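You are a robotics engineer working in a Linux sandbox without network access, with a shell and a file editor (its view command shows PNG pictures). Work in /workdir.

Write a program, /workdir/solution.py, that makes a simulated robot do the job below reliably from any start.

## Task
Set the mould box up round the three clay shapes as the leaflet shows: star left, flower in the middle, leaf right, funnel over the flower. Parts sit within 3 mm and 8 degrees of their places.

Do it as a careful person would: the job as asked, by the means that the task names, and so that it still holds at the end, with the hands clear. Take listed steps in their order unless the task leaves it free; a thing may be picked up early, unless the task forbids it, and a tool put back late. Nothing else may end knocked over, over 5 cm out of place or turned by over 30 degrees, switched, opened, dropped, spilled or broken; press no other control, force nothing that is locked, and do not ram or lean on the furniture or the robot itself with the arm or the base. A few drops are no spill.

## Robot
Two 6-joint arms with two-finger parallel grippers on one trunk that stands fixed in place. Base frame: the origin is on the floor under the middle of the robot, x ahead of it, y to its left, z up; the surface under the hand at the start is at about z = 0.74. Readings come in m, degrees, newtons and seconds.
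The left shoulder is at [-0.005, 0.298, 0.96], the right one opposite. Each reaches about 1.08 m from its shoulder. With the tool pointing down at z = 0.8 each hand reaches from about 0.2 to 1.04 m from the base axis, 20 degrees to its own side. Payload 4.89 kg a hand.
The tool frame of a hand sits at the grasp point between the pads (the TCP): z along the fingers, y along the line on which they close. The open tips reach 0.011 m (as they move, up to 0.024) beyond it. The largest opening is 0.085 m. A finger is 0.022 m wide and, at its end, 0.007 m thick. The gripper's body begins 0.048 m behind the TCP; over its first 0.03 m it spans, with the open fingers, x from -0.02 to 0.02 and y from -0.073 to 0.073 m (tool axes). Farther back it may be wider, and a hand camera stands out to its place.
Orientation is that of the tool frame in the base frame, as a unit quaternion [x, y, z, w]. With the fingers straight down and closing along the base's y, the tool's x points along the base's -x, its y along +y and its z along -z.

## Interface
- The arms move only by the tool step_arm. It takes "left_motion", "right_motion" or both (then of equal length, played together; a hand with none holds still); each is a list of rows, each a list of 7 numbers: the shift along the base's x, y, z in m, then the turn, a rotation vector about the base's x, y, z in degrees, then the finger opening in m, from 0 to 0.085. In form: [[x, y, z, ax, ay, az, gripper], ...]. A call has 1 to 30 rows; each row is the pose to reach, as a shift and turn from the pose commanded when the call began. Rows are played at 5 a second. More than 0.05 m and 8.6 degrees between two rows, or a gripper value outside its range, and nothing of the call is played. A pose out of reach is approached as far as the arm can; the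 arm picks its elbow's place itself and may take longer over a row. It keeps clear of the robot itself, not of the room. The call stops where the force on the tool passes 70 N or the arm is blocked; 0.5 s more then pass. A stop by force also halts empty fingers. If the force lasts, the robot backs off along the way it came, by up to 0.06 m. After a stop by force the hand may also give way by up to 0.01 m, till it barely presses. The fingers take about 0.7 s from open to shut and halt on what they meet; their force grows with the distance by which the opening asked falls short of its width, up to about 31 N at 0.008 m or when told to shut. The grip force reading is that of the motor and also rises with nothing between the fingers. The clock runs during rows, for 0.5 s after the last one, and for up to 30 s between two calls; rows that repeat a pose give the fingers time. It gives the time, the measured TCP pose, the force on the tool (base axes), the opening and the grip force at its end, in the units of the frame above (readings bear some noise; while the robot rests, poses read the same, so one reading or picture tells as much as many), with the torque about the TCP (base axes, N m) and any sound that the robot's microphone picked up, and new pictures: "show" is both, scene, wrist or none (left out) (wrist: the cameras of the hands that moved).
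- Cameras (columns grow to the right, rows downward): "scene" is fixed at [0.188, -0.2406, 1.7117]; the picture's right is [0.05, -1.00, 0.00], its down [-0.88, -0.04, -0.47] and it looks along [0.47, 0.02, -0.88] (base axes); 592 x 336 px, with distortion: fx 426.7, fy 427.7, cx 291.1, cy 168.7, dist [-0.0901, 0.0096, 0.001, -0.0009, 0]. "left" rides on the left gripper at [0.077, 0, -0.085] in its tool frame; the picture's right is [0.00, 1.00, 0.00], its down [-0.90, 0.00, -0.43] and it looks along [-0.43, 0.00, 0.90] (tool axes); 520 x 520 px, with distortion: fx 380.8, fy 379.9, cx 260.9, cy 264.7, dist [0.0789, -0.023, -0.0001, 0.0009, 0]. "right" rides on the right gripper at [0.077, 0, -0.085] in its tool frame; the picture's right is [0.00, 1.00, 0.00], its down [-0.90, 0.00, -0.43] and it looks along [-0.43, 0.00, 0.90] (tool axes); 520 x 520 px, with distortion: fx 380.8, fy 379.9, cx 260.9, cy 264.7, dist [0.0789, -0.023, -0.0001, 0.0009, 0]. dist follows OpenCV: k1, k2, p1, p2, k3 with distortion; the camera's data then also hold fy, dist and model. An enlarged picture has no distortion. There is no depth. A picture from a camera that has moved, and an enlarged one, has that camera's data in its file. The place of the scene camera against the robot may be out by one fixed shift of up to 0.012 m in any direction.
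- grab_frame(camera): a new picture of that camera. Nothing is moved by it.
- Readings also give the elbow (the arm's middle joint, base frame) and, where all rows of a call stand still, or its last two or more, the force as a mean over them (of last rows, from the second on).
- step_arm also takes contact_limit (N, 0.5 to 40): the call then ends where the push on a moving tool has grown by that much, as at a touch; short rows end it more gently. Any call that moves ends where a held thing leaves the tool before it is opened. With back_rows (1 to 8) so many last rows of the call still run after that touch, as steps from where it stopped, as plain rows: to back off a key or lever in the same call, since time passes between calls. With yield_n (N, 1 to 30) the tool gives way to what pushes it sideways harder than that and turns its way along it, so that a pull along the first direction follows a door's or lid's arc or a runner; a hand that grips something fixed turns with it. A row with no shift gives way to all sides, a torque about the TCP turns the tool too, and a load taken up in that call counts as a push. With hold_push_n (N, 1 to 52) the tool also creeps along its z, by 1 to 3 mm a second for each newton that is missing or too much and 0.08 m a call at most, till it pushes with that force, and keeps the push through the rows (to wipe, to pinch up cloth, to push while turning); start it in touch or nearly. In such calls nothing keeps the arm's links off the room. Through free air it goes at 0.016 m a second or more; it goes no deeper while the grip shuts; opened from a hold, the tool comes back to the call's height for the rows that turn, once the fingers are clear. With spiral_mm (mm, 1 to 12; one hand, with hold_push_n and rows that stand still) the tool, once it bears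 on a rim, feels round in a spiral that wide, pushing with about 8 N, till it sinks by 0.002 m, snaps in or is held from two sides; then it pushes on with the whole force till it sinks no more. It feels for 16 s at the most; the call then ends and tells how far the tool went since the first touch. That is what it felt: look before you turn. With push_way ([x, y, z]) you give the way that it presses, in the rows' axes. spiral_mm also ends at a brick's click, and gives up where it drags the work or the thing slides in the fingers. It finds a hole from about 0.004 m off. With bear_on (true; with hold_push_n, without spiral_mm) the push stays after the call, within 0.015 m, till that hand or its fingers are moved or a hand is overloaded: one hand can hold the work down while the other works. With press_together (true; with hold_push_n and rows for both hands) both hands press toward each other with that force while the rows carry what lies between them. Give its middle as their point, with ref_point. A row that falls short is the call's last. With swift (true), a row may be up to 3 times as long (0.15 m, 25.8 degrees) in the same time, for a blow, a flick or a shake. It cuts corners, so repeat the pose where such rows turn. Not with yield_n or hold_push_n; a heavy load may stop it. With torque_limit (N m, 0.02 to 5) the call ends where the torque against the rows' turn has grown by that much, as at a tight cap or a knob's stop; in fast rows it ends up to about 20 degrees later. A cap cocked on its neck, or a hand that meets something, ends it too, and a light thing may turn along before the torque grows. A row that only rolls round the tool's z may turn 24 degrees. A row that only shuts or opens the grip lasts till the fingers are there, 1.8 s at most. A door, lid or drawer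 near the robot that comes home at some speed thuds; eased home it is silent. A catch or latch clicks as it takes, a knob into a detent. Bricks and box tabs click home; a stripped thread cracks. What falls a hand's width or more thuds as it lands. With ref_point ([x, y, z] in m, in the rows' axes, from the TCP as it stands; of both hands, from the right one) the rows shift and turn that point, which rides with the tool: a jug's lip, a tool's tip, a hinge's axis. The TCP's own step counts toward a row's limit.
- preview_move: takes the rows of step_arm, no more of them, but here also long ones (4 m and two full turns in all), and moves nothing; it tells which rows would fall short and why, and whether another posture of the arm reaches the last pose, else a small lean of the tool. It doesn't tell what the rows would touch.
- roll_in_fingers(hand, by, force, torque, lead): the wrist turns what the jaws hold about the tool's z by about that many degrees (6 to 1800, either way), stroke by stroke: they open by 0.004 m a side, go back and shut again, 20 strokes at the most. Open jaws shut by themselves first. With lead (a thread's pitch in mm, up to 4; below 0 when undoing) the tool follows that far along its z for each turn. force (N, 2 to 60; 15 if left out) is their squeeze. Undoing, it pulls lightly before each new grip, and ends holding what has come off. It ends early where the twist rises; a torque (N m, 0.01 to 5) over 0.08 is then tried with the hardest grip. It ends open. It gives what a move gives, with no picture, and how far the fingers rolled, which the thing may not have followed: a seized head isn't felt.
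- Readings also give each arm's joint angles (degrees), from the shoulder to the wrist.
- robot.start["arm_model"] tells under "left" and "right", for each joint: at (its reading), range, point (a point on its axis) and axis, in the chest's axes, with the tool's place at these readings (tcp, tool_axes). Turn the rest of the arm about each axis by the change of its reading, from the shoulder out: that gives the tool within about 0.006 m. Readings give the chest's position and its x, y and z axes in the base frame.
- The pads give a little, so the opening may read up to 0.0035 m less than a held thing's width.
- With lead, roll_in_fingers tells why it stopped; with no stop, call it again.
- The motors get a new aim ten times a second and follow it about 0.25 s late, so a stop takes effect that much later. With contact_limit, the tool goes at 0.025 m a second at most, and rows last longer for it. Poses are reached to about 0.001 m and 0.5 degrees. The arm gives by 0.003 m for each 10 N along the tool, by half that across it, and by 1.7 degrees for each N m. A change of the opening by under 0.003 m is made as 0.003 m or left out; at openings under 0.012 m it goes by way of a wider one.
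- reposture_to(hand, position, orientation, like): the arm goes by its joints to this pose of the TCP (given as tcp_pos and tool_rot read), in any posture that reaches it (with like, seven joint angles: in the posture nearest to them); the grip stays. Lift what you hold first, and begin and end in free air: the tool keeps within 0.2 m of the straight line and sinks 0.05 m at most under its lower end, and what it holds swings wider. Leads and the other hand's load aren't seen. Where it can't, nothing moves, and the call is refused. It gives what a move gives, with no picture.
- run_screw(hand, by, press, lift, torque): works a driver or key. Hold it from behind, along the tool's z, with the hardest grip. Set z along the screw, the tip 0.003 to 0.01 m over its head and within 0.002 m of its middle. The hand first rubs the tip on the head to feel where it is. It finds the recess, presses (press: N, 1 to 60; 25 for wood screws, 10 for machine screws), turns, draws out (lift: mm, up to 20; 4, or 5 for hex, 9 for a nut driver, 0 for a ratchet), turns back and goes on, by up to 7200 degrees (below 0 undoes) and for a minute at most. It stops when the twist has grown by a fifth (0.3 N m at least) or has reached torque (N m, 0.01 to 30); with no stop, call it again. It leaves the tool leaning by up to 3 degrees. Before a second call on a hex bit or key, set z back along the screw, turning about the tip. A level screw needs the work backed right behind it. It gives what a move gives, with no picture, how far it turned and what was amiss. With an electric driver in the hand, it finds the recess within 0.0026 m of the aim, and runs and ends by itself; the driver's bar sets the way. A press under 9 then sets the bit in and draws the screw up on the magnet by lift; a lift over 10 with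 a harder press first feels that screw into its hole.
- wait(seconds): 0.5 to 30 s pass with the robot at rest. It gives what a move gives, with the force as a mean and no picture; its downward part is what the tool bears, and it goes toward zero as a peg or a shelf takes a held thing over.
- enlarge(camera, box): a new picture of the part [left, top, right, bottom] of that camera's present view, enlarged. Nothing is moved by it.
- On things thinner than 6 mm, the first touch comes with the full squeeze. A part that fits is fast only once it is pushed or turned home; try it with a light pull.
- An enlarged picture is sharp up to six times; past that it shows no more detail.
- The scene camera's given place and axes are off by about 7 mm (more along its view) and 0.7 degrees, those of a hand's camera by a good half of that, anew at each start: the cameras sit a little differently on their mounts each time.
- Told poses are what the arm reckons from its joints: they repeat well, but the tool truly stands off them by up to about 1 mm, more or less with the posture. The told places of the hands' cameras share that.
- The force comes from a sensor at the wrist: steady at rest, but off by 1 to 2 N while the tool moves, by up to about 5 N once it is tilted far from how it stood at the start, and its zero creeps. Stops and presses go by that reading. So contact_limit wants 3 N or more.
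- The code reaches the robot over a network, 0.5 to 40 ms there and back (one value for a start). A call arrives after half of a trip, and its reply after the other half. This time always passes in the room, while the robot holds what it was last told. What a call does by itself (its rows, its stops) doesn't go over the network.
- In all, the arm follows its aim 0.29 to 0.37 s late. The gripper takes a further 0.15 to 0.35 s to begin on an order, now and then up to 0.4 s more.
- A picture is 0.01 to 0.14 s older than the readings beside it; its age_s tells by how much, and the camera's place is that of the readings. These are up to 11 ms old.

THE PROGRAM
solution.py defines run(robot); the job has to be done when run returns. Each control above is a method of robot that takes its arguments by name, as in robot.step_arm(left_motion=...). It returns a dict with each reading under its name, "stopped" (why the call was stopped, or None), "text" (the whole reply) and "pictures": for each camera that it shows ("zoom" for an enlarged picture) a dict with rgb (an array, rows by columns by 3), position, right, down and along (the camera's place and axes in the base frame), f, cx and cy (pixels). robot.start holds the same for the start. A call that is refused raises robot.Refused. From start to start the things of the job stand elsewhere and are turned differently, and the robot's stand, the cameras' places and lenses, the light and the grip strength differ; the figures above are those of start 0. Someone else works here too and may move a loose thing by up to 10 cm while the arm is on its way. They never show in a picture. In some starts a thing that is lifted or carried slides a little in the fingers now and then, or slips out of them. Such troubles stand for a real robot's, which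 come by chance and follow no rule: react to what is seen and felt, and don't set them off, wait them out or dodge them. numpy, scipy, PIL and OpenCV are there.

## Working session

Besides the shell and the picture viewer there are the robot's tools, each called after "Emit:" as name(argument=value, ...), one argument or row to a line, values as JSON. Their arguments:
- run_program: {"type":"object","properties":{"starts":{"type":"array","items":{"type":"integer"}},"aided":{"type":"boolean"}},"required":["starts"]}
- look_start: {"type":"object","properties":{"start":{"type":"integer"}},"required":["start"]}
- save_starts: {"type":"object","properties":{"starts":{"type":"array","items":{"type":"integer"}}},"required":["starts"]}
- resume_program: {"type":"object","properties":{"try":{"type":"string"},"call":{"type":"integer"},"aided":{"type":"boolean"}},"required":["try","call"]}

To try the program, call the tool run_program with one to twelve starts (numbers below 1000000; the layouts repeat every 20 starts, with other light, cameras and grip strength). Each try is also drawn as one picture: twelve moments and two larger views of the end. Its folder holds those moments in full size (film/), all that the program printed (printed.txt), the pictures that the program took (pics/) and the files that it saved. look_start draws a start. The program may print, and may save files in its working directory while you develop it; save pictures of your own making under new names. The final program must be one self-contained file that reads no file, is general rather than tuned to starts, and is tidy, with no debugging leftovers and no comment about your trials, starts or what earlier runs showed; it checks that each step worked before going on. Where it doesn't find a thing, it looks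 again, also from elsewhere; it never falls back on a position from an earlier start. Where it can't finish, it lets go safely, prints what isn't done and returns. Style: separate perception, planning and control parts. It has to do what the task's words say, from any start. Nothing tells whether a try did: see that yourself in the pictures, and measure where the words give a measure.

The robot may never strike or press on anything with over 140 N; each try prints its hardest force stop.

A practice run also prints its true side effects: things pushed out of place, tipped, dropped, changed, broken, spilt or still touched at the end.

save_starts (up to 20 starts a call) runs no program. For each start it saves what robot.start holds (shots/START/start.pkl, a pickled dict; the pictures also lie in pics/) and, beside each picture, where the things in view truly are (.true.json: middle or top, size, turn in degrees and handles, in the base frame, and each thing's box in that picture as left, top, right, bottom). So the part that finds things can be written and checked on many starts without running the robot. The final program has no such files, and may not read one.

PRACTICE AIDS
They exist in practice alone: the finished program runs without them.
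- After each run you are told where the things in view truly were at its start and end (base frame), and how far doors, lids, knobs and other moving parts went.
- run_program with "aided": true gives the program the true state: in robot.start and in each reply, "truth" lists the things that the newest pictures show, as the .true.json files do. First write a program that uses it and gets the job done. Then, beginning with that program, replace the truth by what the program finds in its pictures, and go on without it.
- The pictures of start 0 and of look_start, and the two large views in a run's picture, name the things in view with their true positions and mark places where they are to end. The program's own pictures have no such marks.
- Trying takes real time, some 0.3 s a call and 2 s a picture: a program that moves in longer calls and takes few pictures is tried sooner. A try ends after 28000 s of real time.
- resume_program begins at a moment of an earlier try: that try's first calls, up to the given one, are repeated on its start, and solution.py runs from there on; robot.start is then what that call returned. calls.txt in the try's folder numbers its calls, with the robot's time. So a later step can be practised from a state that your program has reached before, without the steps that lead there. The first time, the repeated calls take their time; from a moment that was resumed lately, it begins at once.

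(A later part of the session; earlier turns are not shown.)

```bash
cd /workdir; wc -l src/*.py; ls src dev runs; cat dev/build.sh; cat dev/debug.py
```

```text
    16 src/00_head.py
   169 src/01_geometry.py
   161 src/02_kit.py
    96 src/03_robot_model.py
    80 src/04_pictures.py
   147 src/05_fitting.py
   134 src/06_search.py
   144 src/07_colours.py
   176 src/08_scene.py
   114 src/09_paths.py
   210 src/10_grips.py
   106 src/11_hand.py
   147 src/12_looking.py
   242 src/13_assembly.py
  1942 total
dev:
a.png
b.png
build.sh
c1.py
c2.py
c3.py
d0.py
d1.py
d2.py
d3.py
debug.py
dim_bridge.pkl
dim_clip.pkl
dim_flower.pkl
dim_leaf.pkl
dim_star.pkl
dim_stud.pkl
e1.py
e2.py
e3.py
e4.py
env.py
f1.py
k1.py
leaf.png
lib0.py
m1.py
m2.py
m3.py
m4.py
m_left.png
m_right.png
m_scene0.png
m_scene1.png
meas.py
mont.py
mountL.npy
mountR.npy
mounts.pkl
o1.txt
o2.txt
parts.pkl
poses.pkl
sheet.py
shots
t1.py
t2.py
tab.py
tab2.py
tab3.py
v1.py
v2.py

runs:
002_start1
003_start0
004_start0
005_start0
006_start0
007_start1
007_start4
008_start0
008_start10
008_start11
008_start12
008_start13
008_start15
008_start16
008_start19
008_start2
008_start3
008_start6
008_start9

src:
00_head.py
01_geometry.py
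02_kit.py
03_robot_model.py
04_pictures.py
05_fitting.py
06_search.py
07_colours.py
08_scene.py
09_paths.py
10_grips.py
11_hand.py
12_looking.py
13_assembly.py
#!/bin/bash
# build.sh [debug] [extra]
cd /workdir; python3 - "$@" <<'P'
import glob,sys
s='\n\n'.join(open(f).read().rstrip('\n')+'\n' for f in sorted(glob.glob('src/*.py')))
for a in sys.argv[1:]: s+='\n\n'+open(f'dev/{a}.py').read()
compile(s,'solution.py','exec'); open('solution.py','w').write(s); print(len(s.splitlines()),'lines')
P
# ---- development recorder (never part of the final file)
import pickle as _pk, time as _tm, traceback as _tb
_LOG=[]; _PICS=[]; _ST={'t':0,'where':[]}
def _say(*a): _LOG.append(f"[{_ST['t']:.0f}s cpu{_tm.process_time():.0f}] "+' '.join(str(x) for x in a))
np.set_printoptions(suppress=True,precision=2,linewidth=200)
def _pp(p): return f"{(p[:3,3]*1e3).round(1)} t{tilt_of(p):.1f} y{yaw_of(p):.1f}"
def _wrap(cls,name,after=None):
    f=getattr(cls,name)
    def g(self,*a,**k):
        _ST['where'].append(name)
        try:
            r=f(self,*a,**k)
            if after: after(self,r,*a,**k)
            return r
        except Trouble as e:
            if not getattr(e,'seen',0): e.seen=1; _say('TROUBLE in','/'.join(_ST['where']),e)
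            raise
        finally: _ST['where'].pop()
    setattr(cls,name,g)
_look=Hand.look
def _look2(self,*a):
    p=_look(self,*a); p.n=len(_PICS); sc=_ST['A'].scene
    _PICS.append(dict(where='/'.join(_ST['where']),side=self.side,jpg=cv2.imencode('.png',p.rgb)[1],tool=p.tool,f=p.f,centre=p.centre,opening=p.opening,truth=_ST.get('truth'),held=self.held,load=self.load and self.load.kind.name,
      scene=sc and dict(board=sc.board.copy(),base=sc.base.copy(),parts=[(q.kind.name,q.pose.copy(),q.seat) for q in sc.parts]),call=_ST.get('n')))
    return p
Hand.look=_look2
_FITS=[]
_fp=fit_pose; _sp=search_pose
def _name(s): return next((k.name for k in KINDS if k.solid is s),{id(BASE):'base',id(BOARD):'board',id(PEG_SOLID):'peg'}.get(id(s),'?'))
def fit_pose(solid,pose,pictures,*a,**k):
    r=_fp(solid,pose,pictures,*a,**k)
    if not _ST.get('quiet'):
        _FITS.append((_name(solid),[p.n for p in pictures],pose,r.pose))
        _say('   fit',len(_FITS)-1,_name(solid),'pics',[p.n for p in pictures],f'sup {r.support:.2f}/{r.in_sight:.2f} n{r.seen} d',((apply(r.pose,solid.centre)-apply(pose,solid.centre))*1e3).round(1),turn_between(pose,r.pose).round(1))
    return r
def search_pose(kind,spot,pictures,*a,**k):
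    _ST['quiet']=1; r=_sp(kind,spot,pictures,*a,**k); _ST['quiet']=0; _FITS.append((kind.name,[p.n for p in pictures],r.pose,r.pose))
    _say('   search',len(_FITS)-1,kind.name,(spot*1e3).round(),'pics',[p.n for p in pictures],f'sup {r.support:.2f}/{r.in_sight:.2f}',_pp(r.pose)); return r
_wrap(Crew,'find_kit',lambda s,r:_say('kit base',_pp(s.scene.base),'board',_pp(s.scene.board)))
_wrap(Crew,'survey',lambda s,r:_say('survey',[(p.kind.name,p.seat,*(p.middle*1e3).round().astype(int).tolist(),round(tilt_of(p.pose))) for p in s.scene.parts],'missing',[k.name for k in KINDS if s.scene.missing(k)]))
_wrap(Crew,'measure',lambda s,r,h,p:_say('measured',h.side,p.kind.name,(p.middle*1e3).round(1),_pp(p.pose)))
_wrap(TransferPlanner,'cheapest',lambda s,r:_say('PLAN',s.kind.name,r and f"cost {r.cost:.1f} {r.picker.side}->{r.placer.side} w {r.pick_grip.width*1e3:.0f}/{r.place_grip.width*1e3:.0f} gripcost {r.pick_grip.cost:.1f} tilt {180-tilt_of(s.part.pose@r.pick_grip.tool):.0f}/{180-tilt_of(r.place_grip.tool):.0f} seat {r.seat} tcp {(r.place_grip.tool[:3,3]*1e3).round(1)}"))
_wrap(Hand,'creep',lambda s,r,g,*a:_say('  creep','TOUCH' if r else '','err',((s.pose[:3,3]-g[:3,3])*1e3).round(2),f"{angle_between(s.pose,g):.2f}",'F',np.round(s.reading[s.side+'_ft_force'],1),'call',_ST['n']))
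_wrap(Hand,'shut_on',lambda s,r,p,g:_say(' shut',f'{s.width*1e3:.1f} vs {g.width*1e3:.1f}'))
for _n in('take','hand_over','measure_load','measure_seat','insert','confirm','final_check','put_down','mount','choose_part','free_hands'): _wrap(Assembler,_n,(lambda n:lambda s,r,*a,**k:_say('done',n,'call',_ST['n']) if n in('insert','mount','hand_over','put_down','final_check') else None)(_n))
_init=Assembler.__init__
def _init2(s,r): _ST['A']=s; _init(s,r)
Assembler.__init__=_init2
_run=run
def run(robot):
    class Spy:
        start=robot.start; Refused=robot.Refused
        def __getattr__(s,n):
            def f(**k):
                r=getattr(robot,n)(**k); _ST['n']=_ST.get('n',0)+1; _ST['t']=r.get('time',_ST['t'])
                if 'truth' in r and r.get('pictures'): _ST['truth']=r['truth']
                if r.get('stopped') and 'contact_limit' not in k: _say('STOPPED',r['stopped'],'call',_ST['n'])
                if r.get('stopped') and 'contact_limit' in k: _say('  stop:',str(r['stopped'])[:70])
                for line in r.get('text','').splitlines():
                    if 'sound' in line or 'heard' in line or 'short' in line: _say('TEXT',line[:200])
                return r
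            return f
    try: _run(Spy())
    except Exception: _say(_tb.format_exc()); print(_tb.format_exc()[-900:])
    A=_ST['A']; open('log.txt','w').write('\n'.join(_LOG)+'\n')
    _pk.dump(dict(start={k:v for k,v in robot.start.items() if k!='text'},pics=_PICS,fits=_FITS,mounts={h.side:h.camera.mount for h in A.hands}),open('rec.pkl','wb'))
```

```bash
cd /workdir; cat src/00_head.py src/01_geometry.py src/02_kit.py src/03_robot_model.py
```

```text
"""Sets the mould box up round the three clay shapes, in the order of the leaflet.

Perception finds the parts by colour and measures them by matching the edges of their models to
hand-camera pictures. Planning picks grips that are clear of everything both where a part lies
and where it goes, and passes a part from hand to hand where it has to be turned over. Control
moves the arms and lowers each part into its place by touch.
"""
import collections
import functools
import itertools
from dataclasses import dataclass, field

import cv2
import numpy as np
from scipy.sparse import csr_matrix
from scipy.spatial.transform import Rotation
# =============================================================================================
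# Geometry: rigid motions and solids made of convex pieces
# =============================================================================================

MM = 0.001
UP = np.array([0.0, 0.0, 1.0])


def rigid(rotation=None, shift=(0, 0, 0)):
    pose = np.eye(4)
    if rotation is not None:
        pose[:3, :3] = rotation
    pose[:3, 3] = shift
    return pose


def spin(axis, degrees):
    """Rotation matrix about an axis, given as 'x', 'y', 'z' or a unit vector."""
    axis = np.eye(3)["xyz".index(axis)] if isinstance(axis, str) else np.asarray(axis, float)
    return cv2.Rodrigues(axis * np.radians(degrees))[0]


def flat_pose(x, y, z, yaw=0.0):
    return rigid(spin("z", yaw), (x, y, z))


def inverse(pose):
    return rigid(pose[:3, :3].T, -pose[:3, :3].T @ pose[:3, 3])


def apply(pose, points):
    return np.asarray(points) @ pose[:3, :3].T + pose[:3, 3]


def shifted(pose, shift):
    return rigid(pose[:3, :3], pose[:3, 3] + shift)


def nudged(pose, twist):
    """The pose moved by twist[:3] and turned about its own origin by twist[3:] (radians)."""
    return rigid(cv2.Rodrigues(np.asarray(twist[3:], float))[0] @ pose[:3, :3], pose[:3, 3] + twist[:3])


def turn_between(first, second):
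    """Rotation vector (degrees) that takes the first pose's axes to the second's."""
    return Rotation.from_matrix(second[:3, :3] @ first[:3, :3].T).as_rotvec(degrees=True)


def angle_between(first, second):
    cosine = (np.sum(first[:3, :3] * second[:3, :3]) - 1) / 2
    return float(np.degrees(np.arccos(np.clip(cosine, -1, 1))))


def distance(first, second):
    return float(np.linalg.norm(first[:3, 3] - second[:3, 3]))


def tilt_of(pose):
    return float(np.degrees(np.arccos(np.clip(pose[2, 2], -1, 1))))


def yaw_of(pose):
    return float(np.degrees(np.arctan2(pose[1, 0], pose[0, 0])))


def unit(vectors):
    vectors = np.asarray(vectors, float)
    return vectors / np.maximum(np.linalg.norm(vectors, axis=-1, keepdims=True), 1e-12)


def between(first, second, share):
    """The pose that share of the way along the straight path between two poses."""
    twist = np.r_[second[:3, 3] - first[:3, 3], np.radians(turn_between(first, second))]
    return nudged(first, twist * share)


def circle(radius, centre=(0, 0), corners=24):
    angle = 2 * np.pi * np.arange(corners) / corners
    return np.asarray(centre) + radius * np.stack([np.cos(angle), np.sin(angle)], 1)


def rectangle(x0, x1, y0, y1):
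    return np.array([[x0, y0], [x1, y0], [x1, y1], [x0, y1]], float)


def loft(*levels):
    """A convex piece through anticlockwise outlines, each given as (outline, height) in mm."""
    return np.array([np.c_[outline, np.full(len(outline), z)] for outline, z in levels]) * MM


def block(x0, x1, y0, y1, z0, z1):
    return loft((rectangle(x0, x1, y0, y1), z0), (rectangle(x0, x1, y0, y1), z1))


def turned(*profile, centre=(0, 0), corners=24):
    """A convex body of revolution through (radius, height) pairs in mm."""
    return loft(*[(circle(radius, centre, corners), z) for radius, z in profile])


def faces_and_edges(rings):
    """Face planes (normal, offset) and edges (start, end, normal, normal) of a lofted piece."""
    ahead = np.roll(rings, -1, axis=1)
    sides = unit(np.cross(ahead[:-1] - rings[:-1], rings[1:] - rings[:-1]))
    caps = np.broadcast_to(UP, rings[:1].shape)
    bands = np.concatenate([-caps, sides, caps])
    planes = np.vstack([np.c_[sides.reshape(-1, 3), np.sum(sides * rings[:-1], -1).ravel()],
                        np.r_[-UP, -rings[0, 0, 2]], np.r_[UP, rings[-1, 0, 2]]])
    level = np.stack([rings, ahead, bands[:-1], bands[1:]], 2).reshape(-1, 4, 3)
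    rising = np.stack([rings[:-1], rings[1:], np.roll(sides, 1, axis=1), sides], 2).reshape(-1, 4, 3)
    return planes, np.concatenate([level, rising])


class Solid:
    """A union of convex pieces, with points along its edges for matching against pictures."""

    def __init__(self, pieces, spacing=1.5 * MM, drawn=()):
        self.pieces = [piece.reshape(-1, 3) for piece in pieces]
        self.corners = np.vstack(self.pieces)
        self.centre = (self.corners.min(0) + self.corners.max(0)) / 2
        self.radius = float(np.linalg.norm(self.corners - self.centre, axis=1).max())
        planes, edges = zip(*map(faces_and_edges, pieces))
        self.starts = np.cumsum([0] + [len(p) for p in planes[:-1]])
        self.planes = np.vstack(planes)
        self.points, self.tangents, self.left, self.right = self._edge_points(np.concatenate(edges), spacing, drawn)
        self.sharp = np.sum(self.left * self.right, 1) < np.cos(np.radians(40))

    def _edge_points(self, edges, spacing, drawn):
        """Samples the edges that lie on the outside, and outlines drawn on upward faces."""
        def sample(edges):
            counts = np.maximum(1, np.round(np.linalg.norm(edges[:, 1] - edges[:, 0], axis=1) / spacing)).astype(int)
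            share = np.concatenate([(np.arange(n) + 0.5) / n for n in counts])[:, None]
            start, end, left, right = np.repeat(edges, counts, 0).transpose(1, 0, 2)
            return start + share * (end - start), unit(end - start), left, right

        points, tangents, left, right = sample(edges)
        outside = np.ones(len(points), bool)
        for face, other in ((left, right), (right, left)):
            along_face = -unit(other - face * np.sum(face * other, 1, keepdims=True))
            outside &= self.depth(points + 0.05 * MM * (face + along_face)) > 0
        found = [values[outside] for values in (points, tangents, left, right)]
        for outline in drawn:
            ring = loft(outline)[0]
            up = np.broadcast_to(UP, ring.shape)
            extra = sample(np.stack([ring, np.roll(ring, -1, 0), up, -up], 1))
            found = [np.vstack(pair) for pair in zip(found, extra)]
        return found

    def depth(self, points):
        """Distance of points from the surface (at most the true one), negative inside."""
        heights = points @ self.planes[:, :3].T - self.planes[:, 3]
        return np.maximum.reduceat(heights, self.starts, axis=-1).min(-1)

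    def hides(self, points, eye, margin=-0.2 * MM):
        """Which points the solid, grown by margin, hides from the eye (all in its own frame)."""
        heights = points @ self.planes[:, :3].T - self.planes[:, 3] - margin
        slopes = (eye - points) @ self.planes[:, :3].T
        slopes[np.abs(slopes) < 1e-9] = 1e-9
        crossing = -heights / slopes
        enter = np.maximum.reduceat(np.where(slopes < 0, crossing, 0.0), self.starts, axis=1)
        leave = np.minimum.reduceat(np.where(slopes > 0, crossing, 1.0), self.starts, axis=1)
        return (np.maximum(enter, 0) < np.minimum(leave, 1)).any(1)

    def visible_edges(self, eye):
        """Indices of the edge points seen from the eye, and which of them lie on a contour."""
        rays = eye - self.points
        left, right = np.sum(rays * self.left, 1) > 0, np.sum(rays * self.right, 1) > 0
        index = np.flatnonzero((left != right) | (left & self.sharp))
        index = index[~self.hides(self.points[index], eye)]
        return index, (left != right)[index]
# =============================================================================================
# Models of the kit. Sizes are in mm. The base's frame lies in the middle of its top, with x
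# from the FRONT label to the back and y to the left; every part's z is up once it is in place.
# =============================================================================================

HALF_TURNS = (0, 180)
SOCKET_Y = {"star": 42, "flower": 0, "leaf": -42}
HOLES = ((-26, -21), (26, 21))
WALL_X, WALL_Y, GROOVE_DEPTH, WALL_HEIGHT = 40.5, 68, 12, 52
BASE_HEIGHT, BOARD_HEIGHT = 22 * MM, 12 * MM


class Site:
    """A place to grip a part: the jaws close along the axis and must cover some of each patch."""

    def __init__(self, axis, width, patches, cost=0.0):
        self.axis, self.width, self.cost = np.asarray(axis, float), width * MM, cost
        self.patches = [np.asarray(patch, float) * MM for patch in patches]


@dataclass(eq=False)
class Kind:
    """A sort of part: its looks, the ways to grip it, and where it goes on the base."""
    name: str
    colour: str
    solid: Solid
    turns: tuple                # turns about z (degrees) that leave it the same
    sites: list
    places: list                # poses in the base's frame
    entry: float                # how far it sinks from meeting its seat to sitting in it
    look_alikes: tuple = ()     # turns about z that change nothing but the way its peg lies


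def place(x, y, z=0.0, yaw=0.0):
    return flat_pose(x * MM, y * MM, z * MM, yaw)


def patch(xs, ys, zs):
    """Points 1 mm apart over a line or a face, given by a value or a (low, high) pair per axis."""
    spans = [np.arange(span[0] + 0.5, span[1]) if np.ndim(span) else [span] for span in (xs, ys, zs)]
    return np.array(list(itertools.product(*spans)), float)


def rim_site(heading, width, ridges, heights, cost=0.0):
    """A level grip on upright ridges that lie the given distances beside the part's axis."""
    frame = spin("z", heading)
    return Site(frame[:, 0], width, [patch(0, ridge, heights) @ frame.T for ridge in ridges], cost)


PEG = loft((rectangle(-4.9, 4.9, -1.9, 1.9), -10.5), (rectangle(-6, 6, -3, 3), -9), (rectangle(-6, 6, -3, 3), 0.5))
PEG_SOLID = Solid([PEG], 1 * MM)


def clay_shape(name, colour, outlines, ornament, grips, look_alikes):
    pieces = [loft((outline, 0.4), (outline, 12.1)) for outline in outlines] + [ornament, PEG]
    sites = [rim_site(heading, width, ridges, (1, 12), cost) for heading, width, ridges, cost in grips]
    sites += [rim_site(90, 6, (-4, 4), (-9, 0)), rim_site(0, 12, (-2, 2), (-9, 0), 1.0)]
    return Kind(name, colour, Solid(pieces, 1.2 * MM), HALF_TURNS, sites, [place(0, SOCKET_Y[name])],
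                10.5 * MM, look_alikes)


BOSS = turned((6, 11.6), (5, 14.5), (2.5, 15.3))


def make_star():
    ray = np.array([[0, 0], [9.05, -5.22], [16.9, 0], [9.05, 5.22]])
    rays = [ray @ spin("z", 60 * k)[:2, :2].T for k in range(6)]
    grips = [(30 + 60 * k, 30.2, (-8.6, 8.6), 0) for k in range(3)] + [(60 * k, 34.6, (0,), 2.5) for k in range(3)]
    return clay_shape("star", "pale", rays, BOSS, grips, (60, 120))


def make_flower():
    petals = [circle(5.8, 10.7 * spin("z", 30 + 60 * k)[:2, 0], 18) for k in range(6)]
    grips = [(60 * k, 30.2, (-5.4, 5.4), 0) for k in range(3)] + [(30 + 60 * k, 33, (0,), 1.5) for k in range(3)]
    return clay_shape("flower", "brown", petals + [circle(10, corners=6)], BOSS, grips, (60, 120))


def make_leaf():
    along = np.linspace(-21, 21, 15)[:-1]
    arc = np.c_[along, 11.7 - np.sqrt(24.05 ** 2 - along ** 2)]
    rib = circle(1, corners=12)
    return clay_shape("leaf", "pale", [np.vstack([arc, -arc])], loft((rib * [12.2, 4.6], 11.6), (rib * [10.6, 2.2], 14.6)),
                      [(90, 25, (0,), 0), (0, 42, (0,), 2.0)], ())


def make_stud():
    pieces = [turned((6.4, 0), (6.4, 10.1), (4.5, 14.1)), turned((1.2, -10), (2.6, -8), (2.6, 0), corners=16)]
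    sites = [rim_site(heading, width, (0,), heights) for heading in range(0, 180, 15)
             for width, heights in ((12.8, (0, 10)), (5.2, (-8, 0)))]
    return Kind("stud", "pink", Solid(pieces, 0.8 * MM), tuple(range(0, 360, 15)), sites,
                [place(*hole) for hole in HOLES], 10 * MM)


def make_wall(name, length, places, entry):
    half = length / 2
    sheet = loft((rectangle(-half + 1, half - 1, -2, 2), 0), (rectangle(-half, half, -3, 3), 2),
                 (rectangle(-half, half, -3, 3), WALL_HEIGHT))
    sites = [Site((0, 1, 0), 6, [patch(x + side, 0, (WALL_HEIGHT - 16, WALL_HEIGHT)) for side in (-7, 7)], abs(x) / 15)
             for x in (0, -20, 20)]
    sites += [Site(UP, WALL_HEIGHT, [patch(x + side, (-3, 3), WALL_HEIGHT / 2) for side in (-6, 6)], abs(x) / 30)
              for x in (0, -25, 25)]
    sites += [Site((0, 1, 0), 6, [patch(side, 0, (0, 16)) for side in (-7, 7)])]
    return Kind(name, "blue", Solid([sheet], 2 * MM), HALF_TURNS, sites, places, entry)


def make_clip():
    out, slot, end = 8.8, 3.5, 24.1
    pieces = [block(-out, end, -out, out, 12, 17.8), block(-out, out, -out, end, 12, 17.8),
              block(-out, end, -out, -slot, 0, 17.8), block(-out, -slot, -out, end, 0, 17.8),
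              block(slot, end, slot, out, 0, 17.8), block(slot, out, slot, end, 0, 17.8)]
    z = WALL_HEIGHT - GROOVE_DEPTH - 12
    corners = ((-1, -1, 0), (1, 1, 180), (1, -1, 90), (-1, 1, 270))
    middle = (end - out) / 2
    sites = [Site((0, 1, 0), 2 * out, [patch(along, 0, (6, 18)) for along in (15, 22)]),
             Site((1, 0, 0), 2 * out, [patch(0, along, (6, 18)) for along in (15, 22)]),
             Site((1, 0, 0), end + out, [patch(middle, side, (9, 18)) for side in (-6, 6)], 0.5),
             Site((0, 1, 0), end + out, [patch(side, middle, (9, 18)) for side in (-6, 6)], 0.5),
             Site(UP, 18, [patch((12, 24), side, 9) for side in (-6, 6)]),
             Site(UP, 18, [patch(side, (12, 24), 9) for side in (-6, 6)])]
    return Kind("clip", "orange", Solid(pieces), (0,), sites,
                [place(x * WALL_X, y * WALL_Y, z, yaw) for x, y, yaw in corners], 12 * MM)


def make_bridge():
    pieces = [block(-51, 51, -12, 12, 8, 14), block(-37, 37, -12, 12, 0, 14), block(44, 51, -12, 12, 0, 14),
              block(-51, -44, -12, 12, 0, 14), turned((9.4, 14), (23, 32), (23, 42), corners=36)]
    sites = [rim_site(heading, 46, (0,), (32, 42)) for heading in range(0, 180, 30)]
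    sites += [Site((0, 1, 0), 24, [patch(x + side, 0, (0, 14)) for side in (-6, 6)], 1.5) for x in (-40, 0, 40)]
    return Kind("bridge", "pale", Solid(pieces, 2 * MM, drawn=[(circle(21.3, corners=36), 42)]), HALF_TURNS,
                sites, [place(0, 0, WALL_HEIGHT - GROOVE_DEPTH - 8)], 8 * MM)


def make_base():
    x, y = WALL_X + 3.35, WALL_Y + 3.35
    pieces = [block(-67, 67, -95, 95, -22, -GROOVE_DEPTH), block(6.65 - x, x - 6.65, 6.65 - y, y - 6.65, -22, 0),
              block(x, 67, -95, 95, -22, 0), block(-67, -x, -95, 95, -22, 0),
              block(-67, 67, y, 95, -22, 0), block(-67, 67, -95, -y, -22, 0)]
    drawn = [rectangle(-6.4, 6.4, at - 3.4, at + 3.4) for at in SOCKET_Y.values()]
    drawn += [circle(2.8, hole, 12) for hole in HOLES] + [LABEL]
    return Solid(pieces, 2.5 * MM, drawn=[(outline, 0) for outline in drawn])


LABEL = rectangle(-62.2, -50, -30.2, 30.2)
LABEL_SOLID = Solid([loft((LABEL, -1), (LABEL, 0))], 10 * MM)
BASE = make_base()
STUD, STAR, FLOWER, LEAF, CLIP, BRIDGE = make_stud(), make_star(), make_flower(), make_leaf(), make_clip(), make_bridge()
LONG_WALL = make_wall("long wall", 142, [place(x, 0, -GROOVE_DEPTH, 90) for x in (WALL_X, -WALL_X)], GROOVE_DEPTH * MM)
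SHORT_WALL = make_wall("short wall", 74, [place(0, y, -GROOVE_DEPTH) for y in (WALL_Y, -WALL_Y)], WALL_HEIGHT * MM)
SHAPES, WALLS = (STAR, FLOWER, LEAF), (LONG_WALL, SHORT_WALL)
LEAFLET_STEPS = ((STUD,), SHAPES, (LONG_WALL,), (SHORT_WALL,), (CLIP,), (BRIDGE,))
KINDS = [kind for step in LEAFLET_STEPS for kind in step]

# The kit's wooden board, in a frame in the middle of its top: the plate, the holders for the shapes
# and the studs and the rack for the walls. The room behind it, where the leaflet leans, is kept out of.
BOARD = Solid([block(-150, 150, -380, 380, -12, 0), block(-130, -80, -285, -115, 0, 12),
               block(-125, -95, -50, 50, 0, 12), block(-105, 100, 190, 250, 0, 14)], 4 * MM)
SHAPE_SLOTS = [place(-105, y, 12) for y in (-140, -200, -260)]
RACK_SLOTS = [place(x, 220, 3, 90) for x in (-85, -30, 25, 80)]
TABLE = Solid([block(-600, 400, -900, 900, -60, -12)], 200 * MM)
BEHIND_BOARD = Solid([loft((rectangle(166, 500, -450, 450), -12), (rectangle(325, 500, -450, 450), 260))], 10 * MM)
UNKNOWN_PARTS = Solid([block(-300, 160, -450, 450, -12, 45), block(-110, 110, -110, 300, -12, 65)], 200 * MM)
# =============================================================================================
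# Models of the robot: gripper shape and arm kinematics
# =============================================================================================

WIDEST = 0.085
PAD_HALF_WIDTH = 11 * MM
PAD_LENGTH = 37.5 * MM
TOOL_DOWN = np.diag([-1.0, 1.0, -1.0])


def tip_reach(opening):
    """How far the fingertips reach beyond the TCP; the linkage swings them out as they close."""
    return np.sqrt(0.0575 ** 2 - (opening / 2 - 0.0057) ** 2) - 0.033


def pad_pieces(opening_mm, thickness):
    """The two pads, whose tips have rounded corners."""
    half, tip = opening_mm / 2, tip_reach(opening_mm * MM) / MM
    outline = [(11, tip - 37.5)] + [(6 + 5 * np.cos(a), tip - 5 + 5 * np.sin(a)) for a in np.radians([0, 30, 60, 90])]
    return [loft(*[(rectangle(-x, x, *sorted((side * half, side * (half + thickness)))), z) for x, z in outline])
            for side in (1, -1)]


@functools.lru_cache(maxsize=None)
def gripper_solid(opening_mm, fingers_only=False):
    """The gripper with its camera, in the tool frame; all but the fingers a little oversize."""
    half, tip = opening_mm / 2, tip_reach(opening_mm * MM) / MM
    pieces = pad_pieces(opening_mm, 7)
    for side in (1, -1):
        def finger(x, y0, y1, z0, z1):
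            return block(-x, x, *sorted((side * y0, side * y1)), z0, z1)
        pieces += [finger(7.5, half + 6.5, half + 13.5, tip - 40, tip - 5.5),
                   finger(14, half + 1, half + 32, tip - 56, tip - 36),
                   finger(19.5, 8, max(half + 33, 62), -95, tip - 50)]
    if not fingers_only:
        pieces += [block(-22, 22, -40, 40, -100, -47), turned((46, -165), (46, -86), corners=12),
                   block(40, 107, -21, 21, -126, -78), block(-62, -30, -21, 21, -122, -70)]
    return Solid(pieces, spacing=3 * MM)


def gripper_at(opening, fingers_only=False):
    return gripper_solid(int(round(opening / MM)), fingers_only)


OPEN_PADS = Solid(pad_pieces(85.2, 6.6), spacing=1 * MM)


class Kinematics:
    """Forward and inverse kinematics of one arm, kept to the posture that it starts in."""

    def __init__(self, start, side):
        model = start["arm_model"][side]
        self.used = [i for i, axis in enumerate(model["axis"]) if any(axis)]
        chest = rigid(np.array(start["chest axes"], float).T, start["chest position"])
        self.rest = np.array(model["at"], float)[self.used]
        self.points = apply(chest, np.array(model["point"], float)[self.used])
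        self.axes = unit(np.array(model["axis"], float)[self.used] @ chest[:3, :3].T)
        self.tool = chest @ rigid(Rotation.from_matrix(np.array(model["tool_axes"]).T).as_matrix(), model["tcp"])
        self.low, self.high = (np.array(model["range"], float)[self.used] + [4, -4]).T
        self.low[2] = max(self.low[2], 12)                                 # elbow not stretched
        self.low[4], self.high[4] = 18, min(self.high[4], 162)             # wrist not singular

    def forward(self, joints):
        """The tool's pose, and a point on and the direction of each joint's axis."""
        motion, points, axes = np.eye(4), [], []
        for point, axis, angle in zip(self.points, self.axes, joints - self.rest):
            points.append(apply(motion, point))
            axes.append(motion[:3, :3] @ axis)
            rotation = spin(axis, angle)
            motion = motion @ rigid(rotation, point - rotation @ point)
        return motion @ self.tool, np.array(points), np.array(axes)

    def inverse(self, goal, seed=None):
        """Joint angles that reach the pose within their ranges, or None."""
        joints = np.array(self.rest if seed is None else seed, float)
        for _ in range(40):
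            pose, points, axes = self.forward(joints)
            error = np.r_[goal[:3, 3] - pose[:3, 3], 0.3 * cv2.Rodrigues(goal[:3, :3] @ pose[:3, :3].T)[0].ravel()]
            if np.linalg.norm(error) < 0.2 * MM and angle_between(pose, goal) < 1:
                joints[5] = (joints[5] + 180) % 360 - 180
                return joints if np.all((joints >= self.low) & (joints <= self.high)) else None
            jacobian = np.c_[np.cross(axes, pose[:3, 3] - points), 0.3 * axes].T
            step = np.degrees(np.linalg.solve(jacobian.T @ jacobian + 1e-5 * np.eye(6), jacobian.T @ error))
            joints += step * min(1.0, 25 / (np.abs(step[:5]).max() + 1e-9))
            joints[:5] = np.clip(joints[:5], self.low[:5] - 3, self.high[:5] + 3)
        return None

    def link_balls(self, joints):
        """Centres of balls of LINK_RADIUS that cover the forearm and the wrist."""
        pose, points, axes = self.forward(joints)
        elbow, wrist = points[2], points[3]
        chain = [elbow + share * (wrist - elbow) for share in np.linspace(0, 1, 6)]
        return np.array(chain + [points[4], points[5], points[5] + 0.06 * pose[:3, 2]])


LINK_RADIUS = 0.07
```

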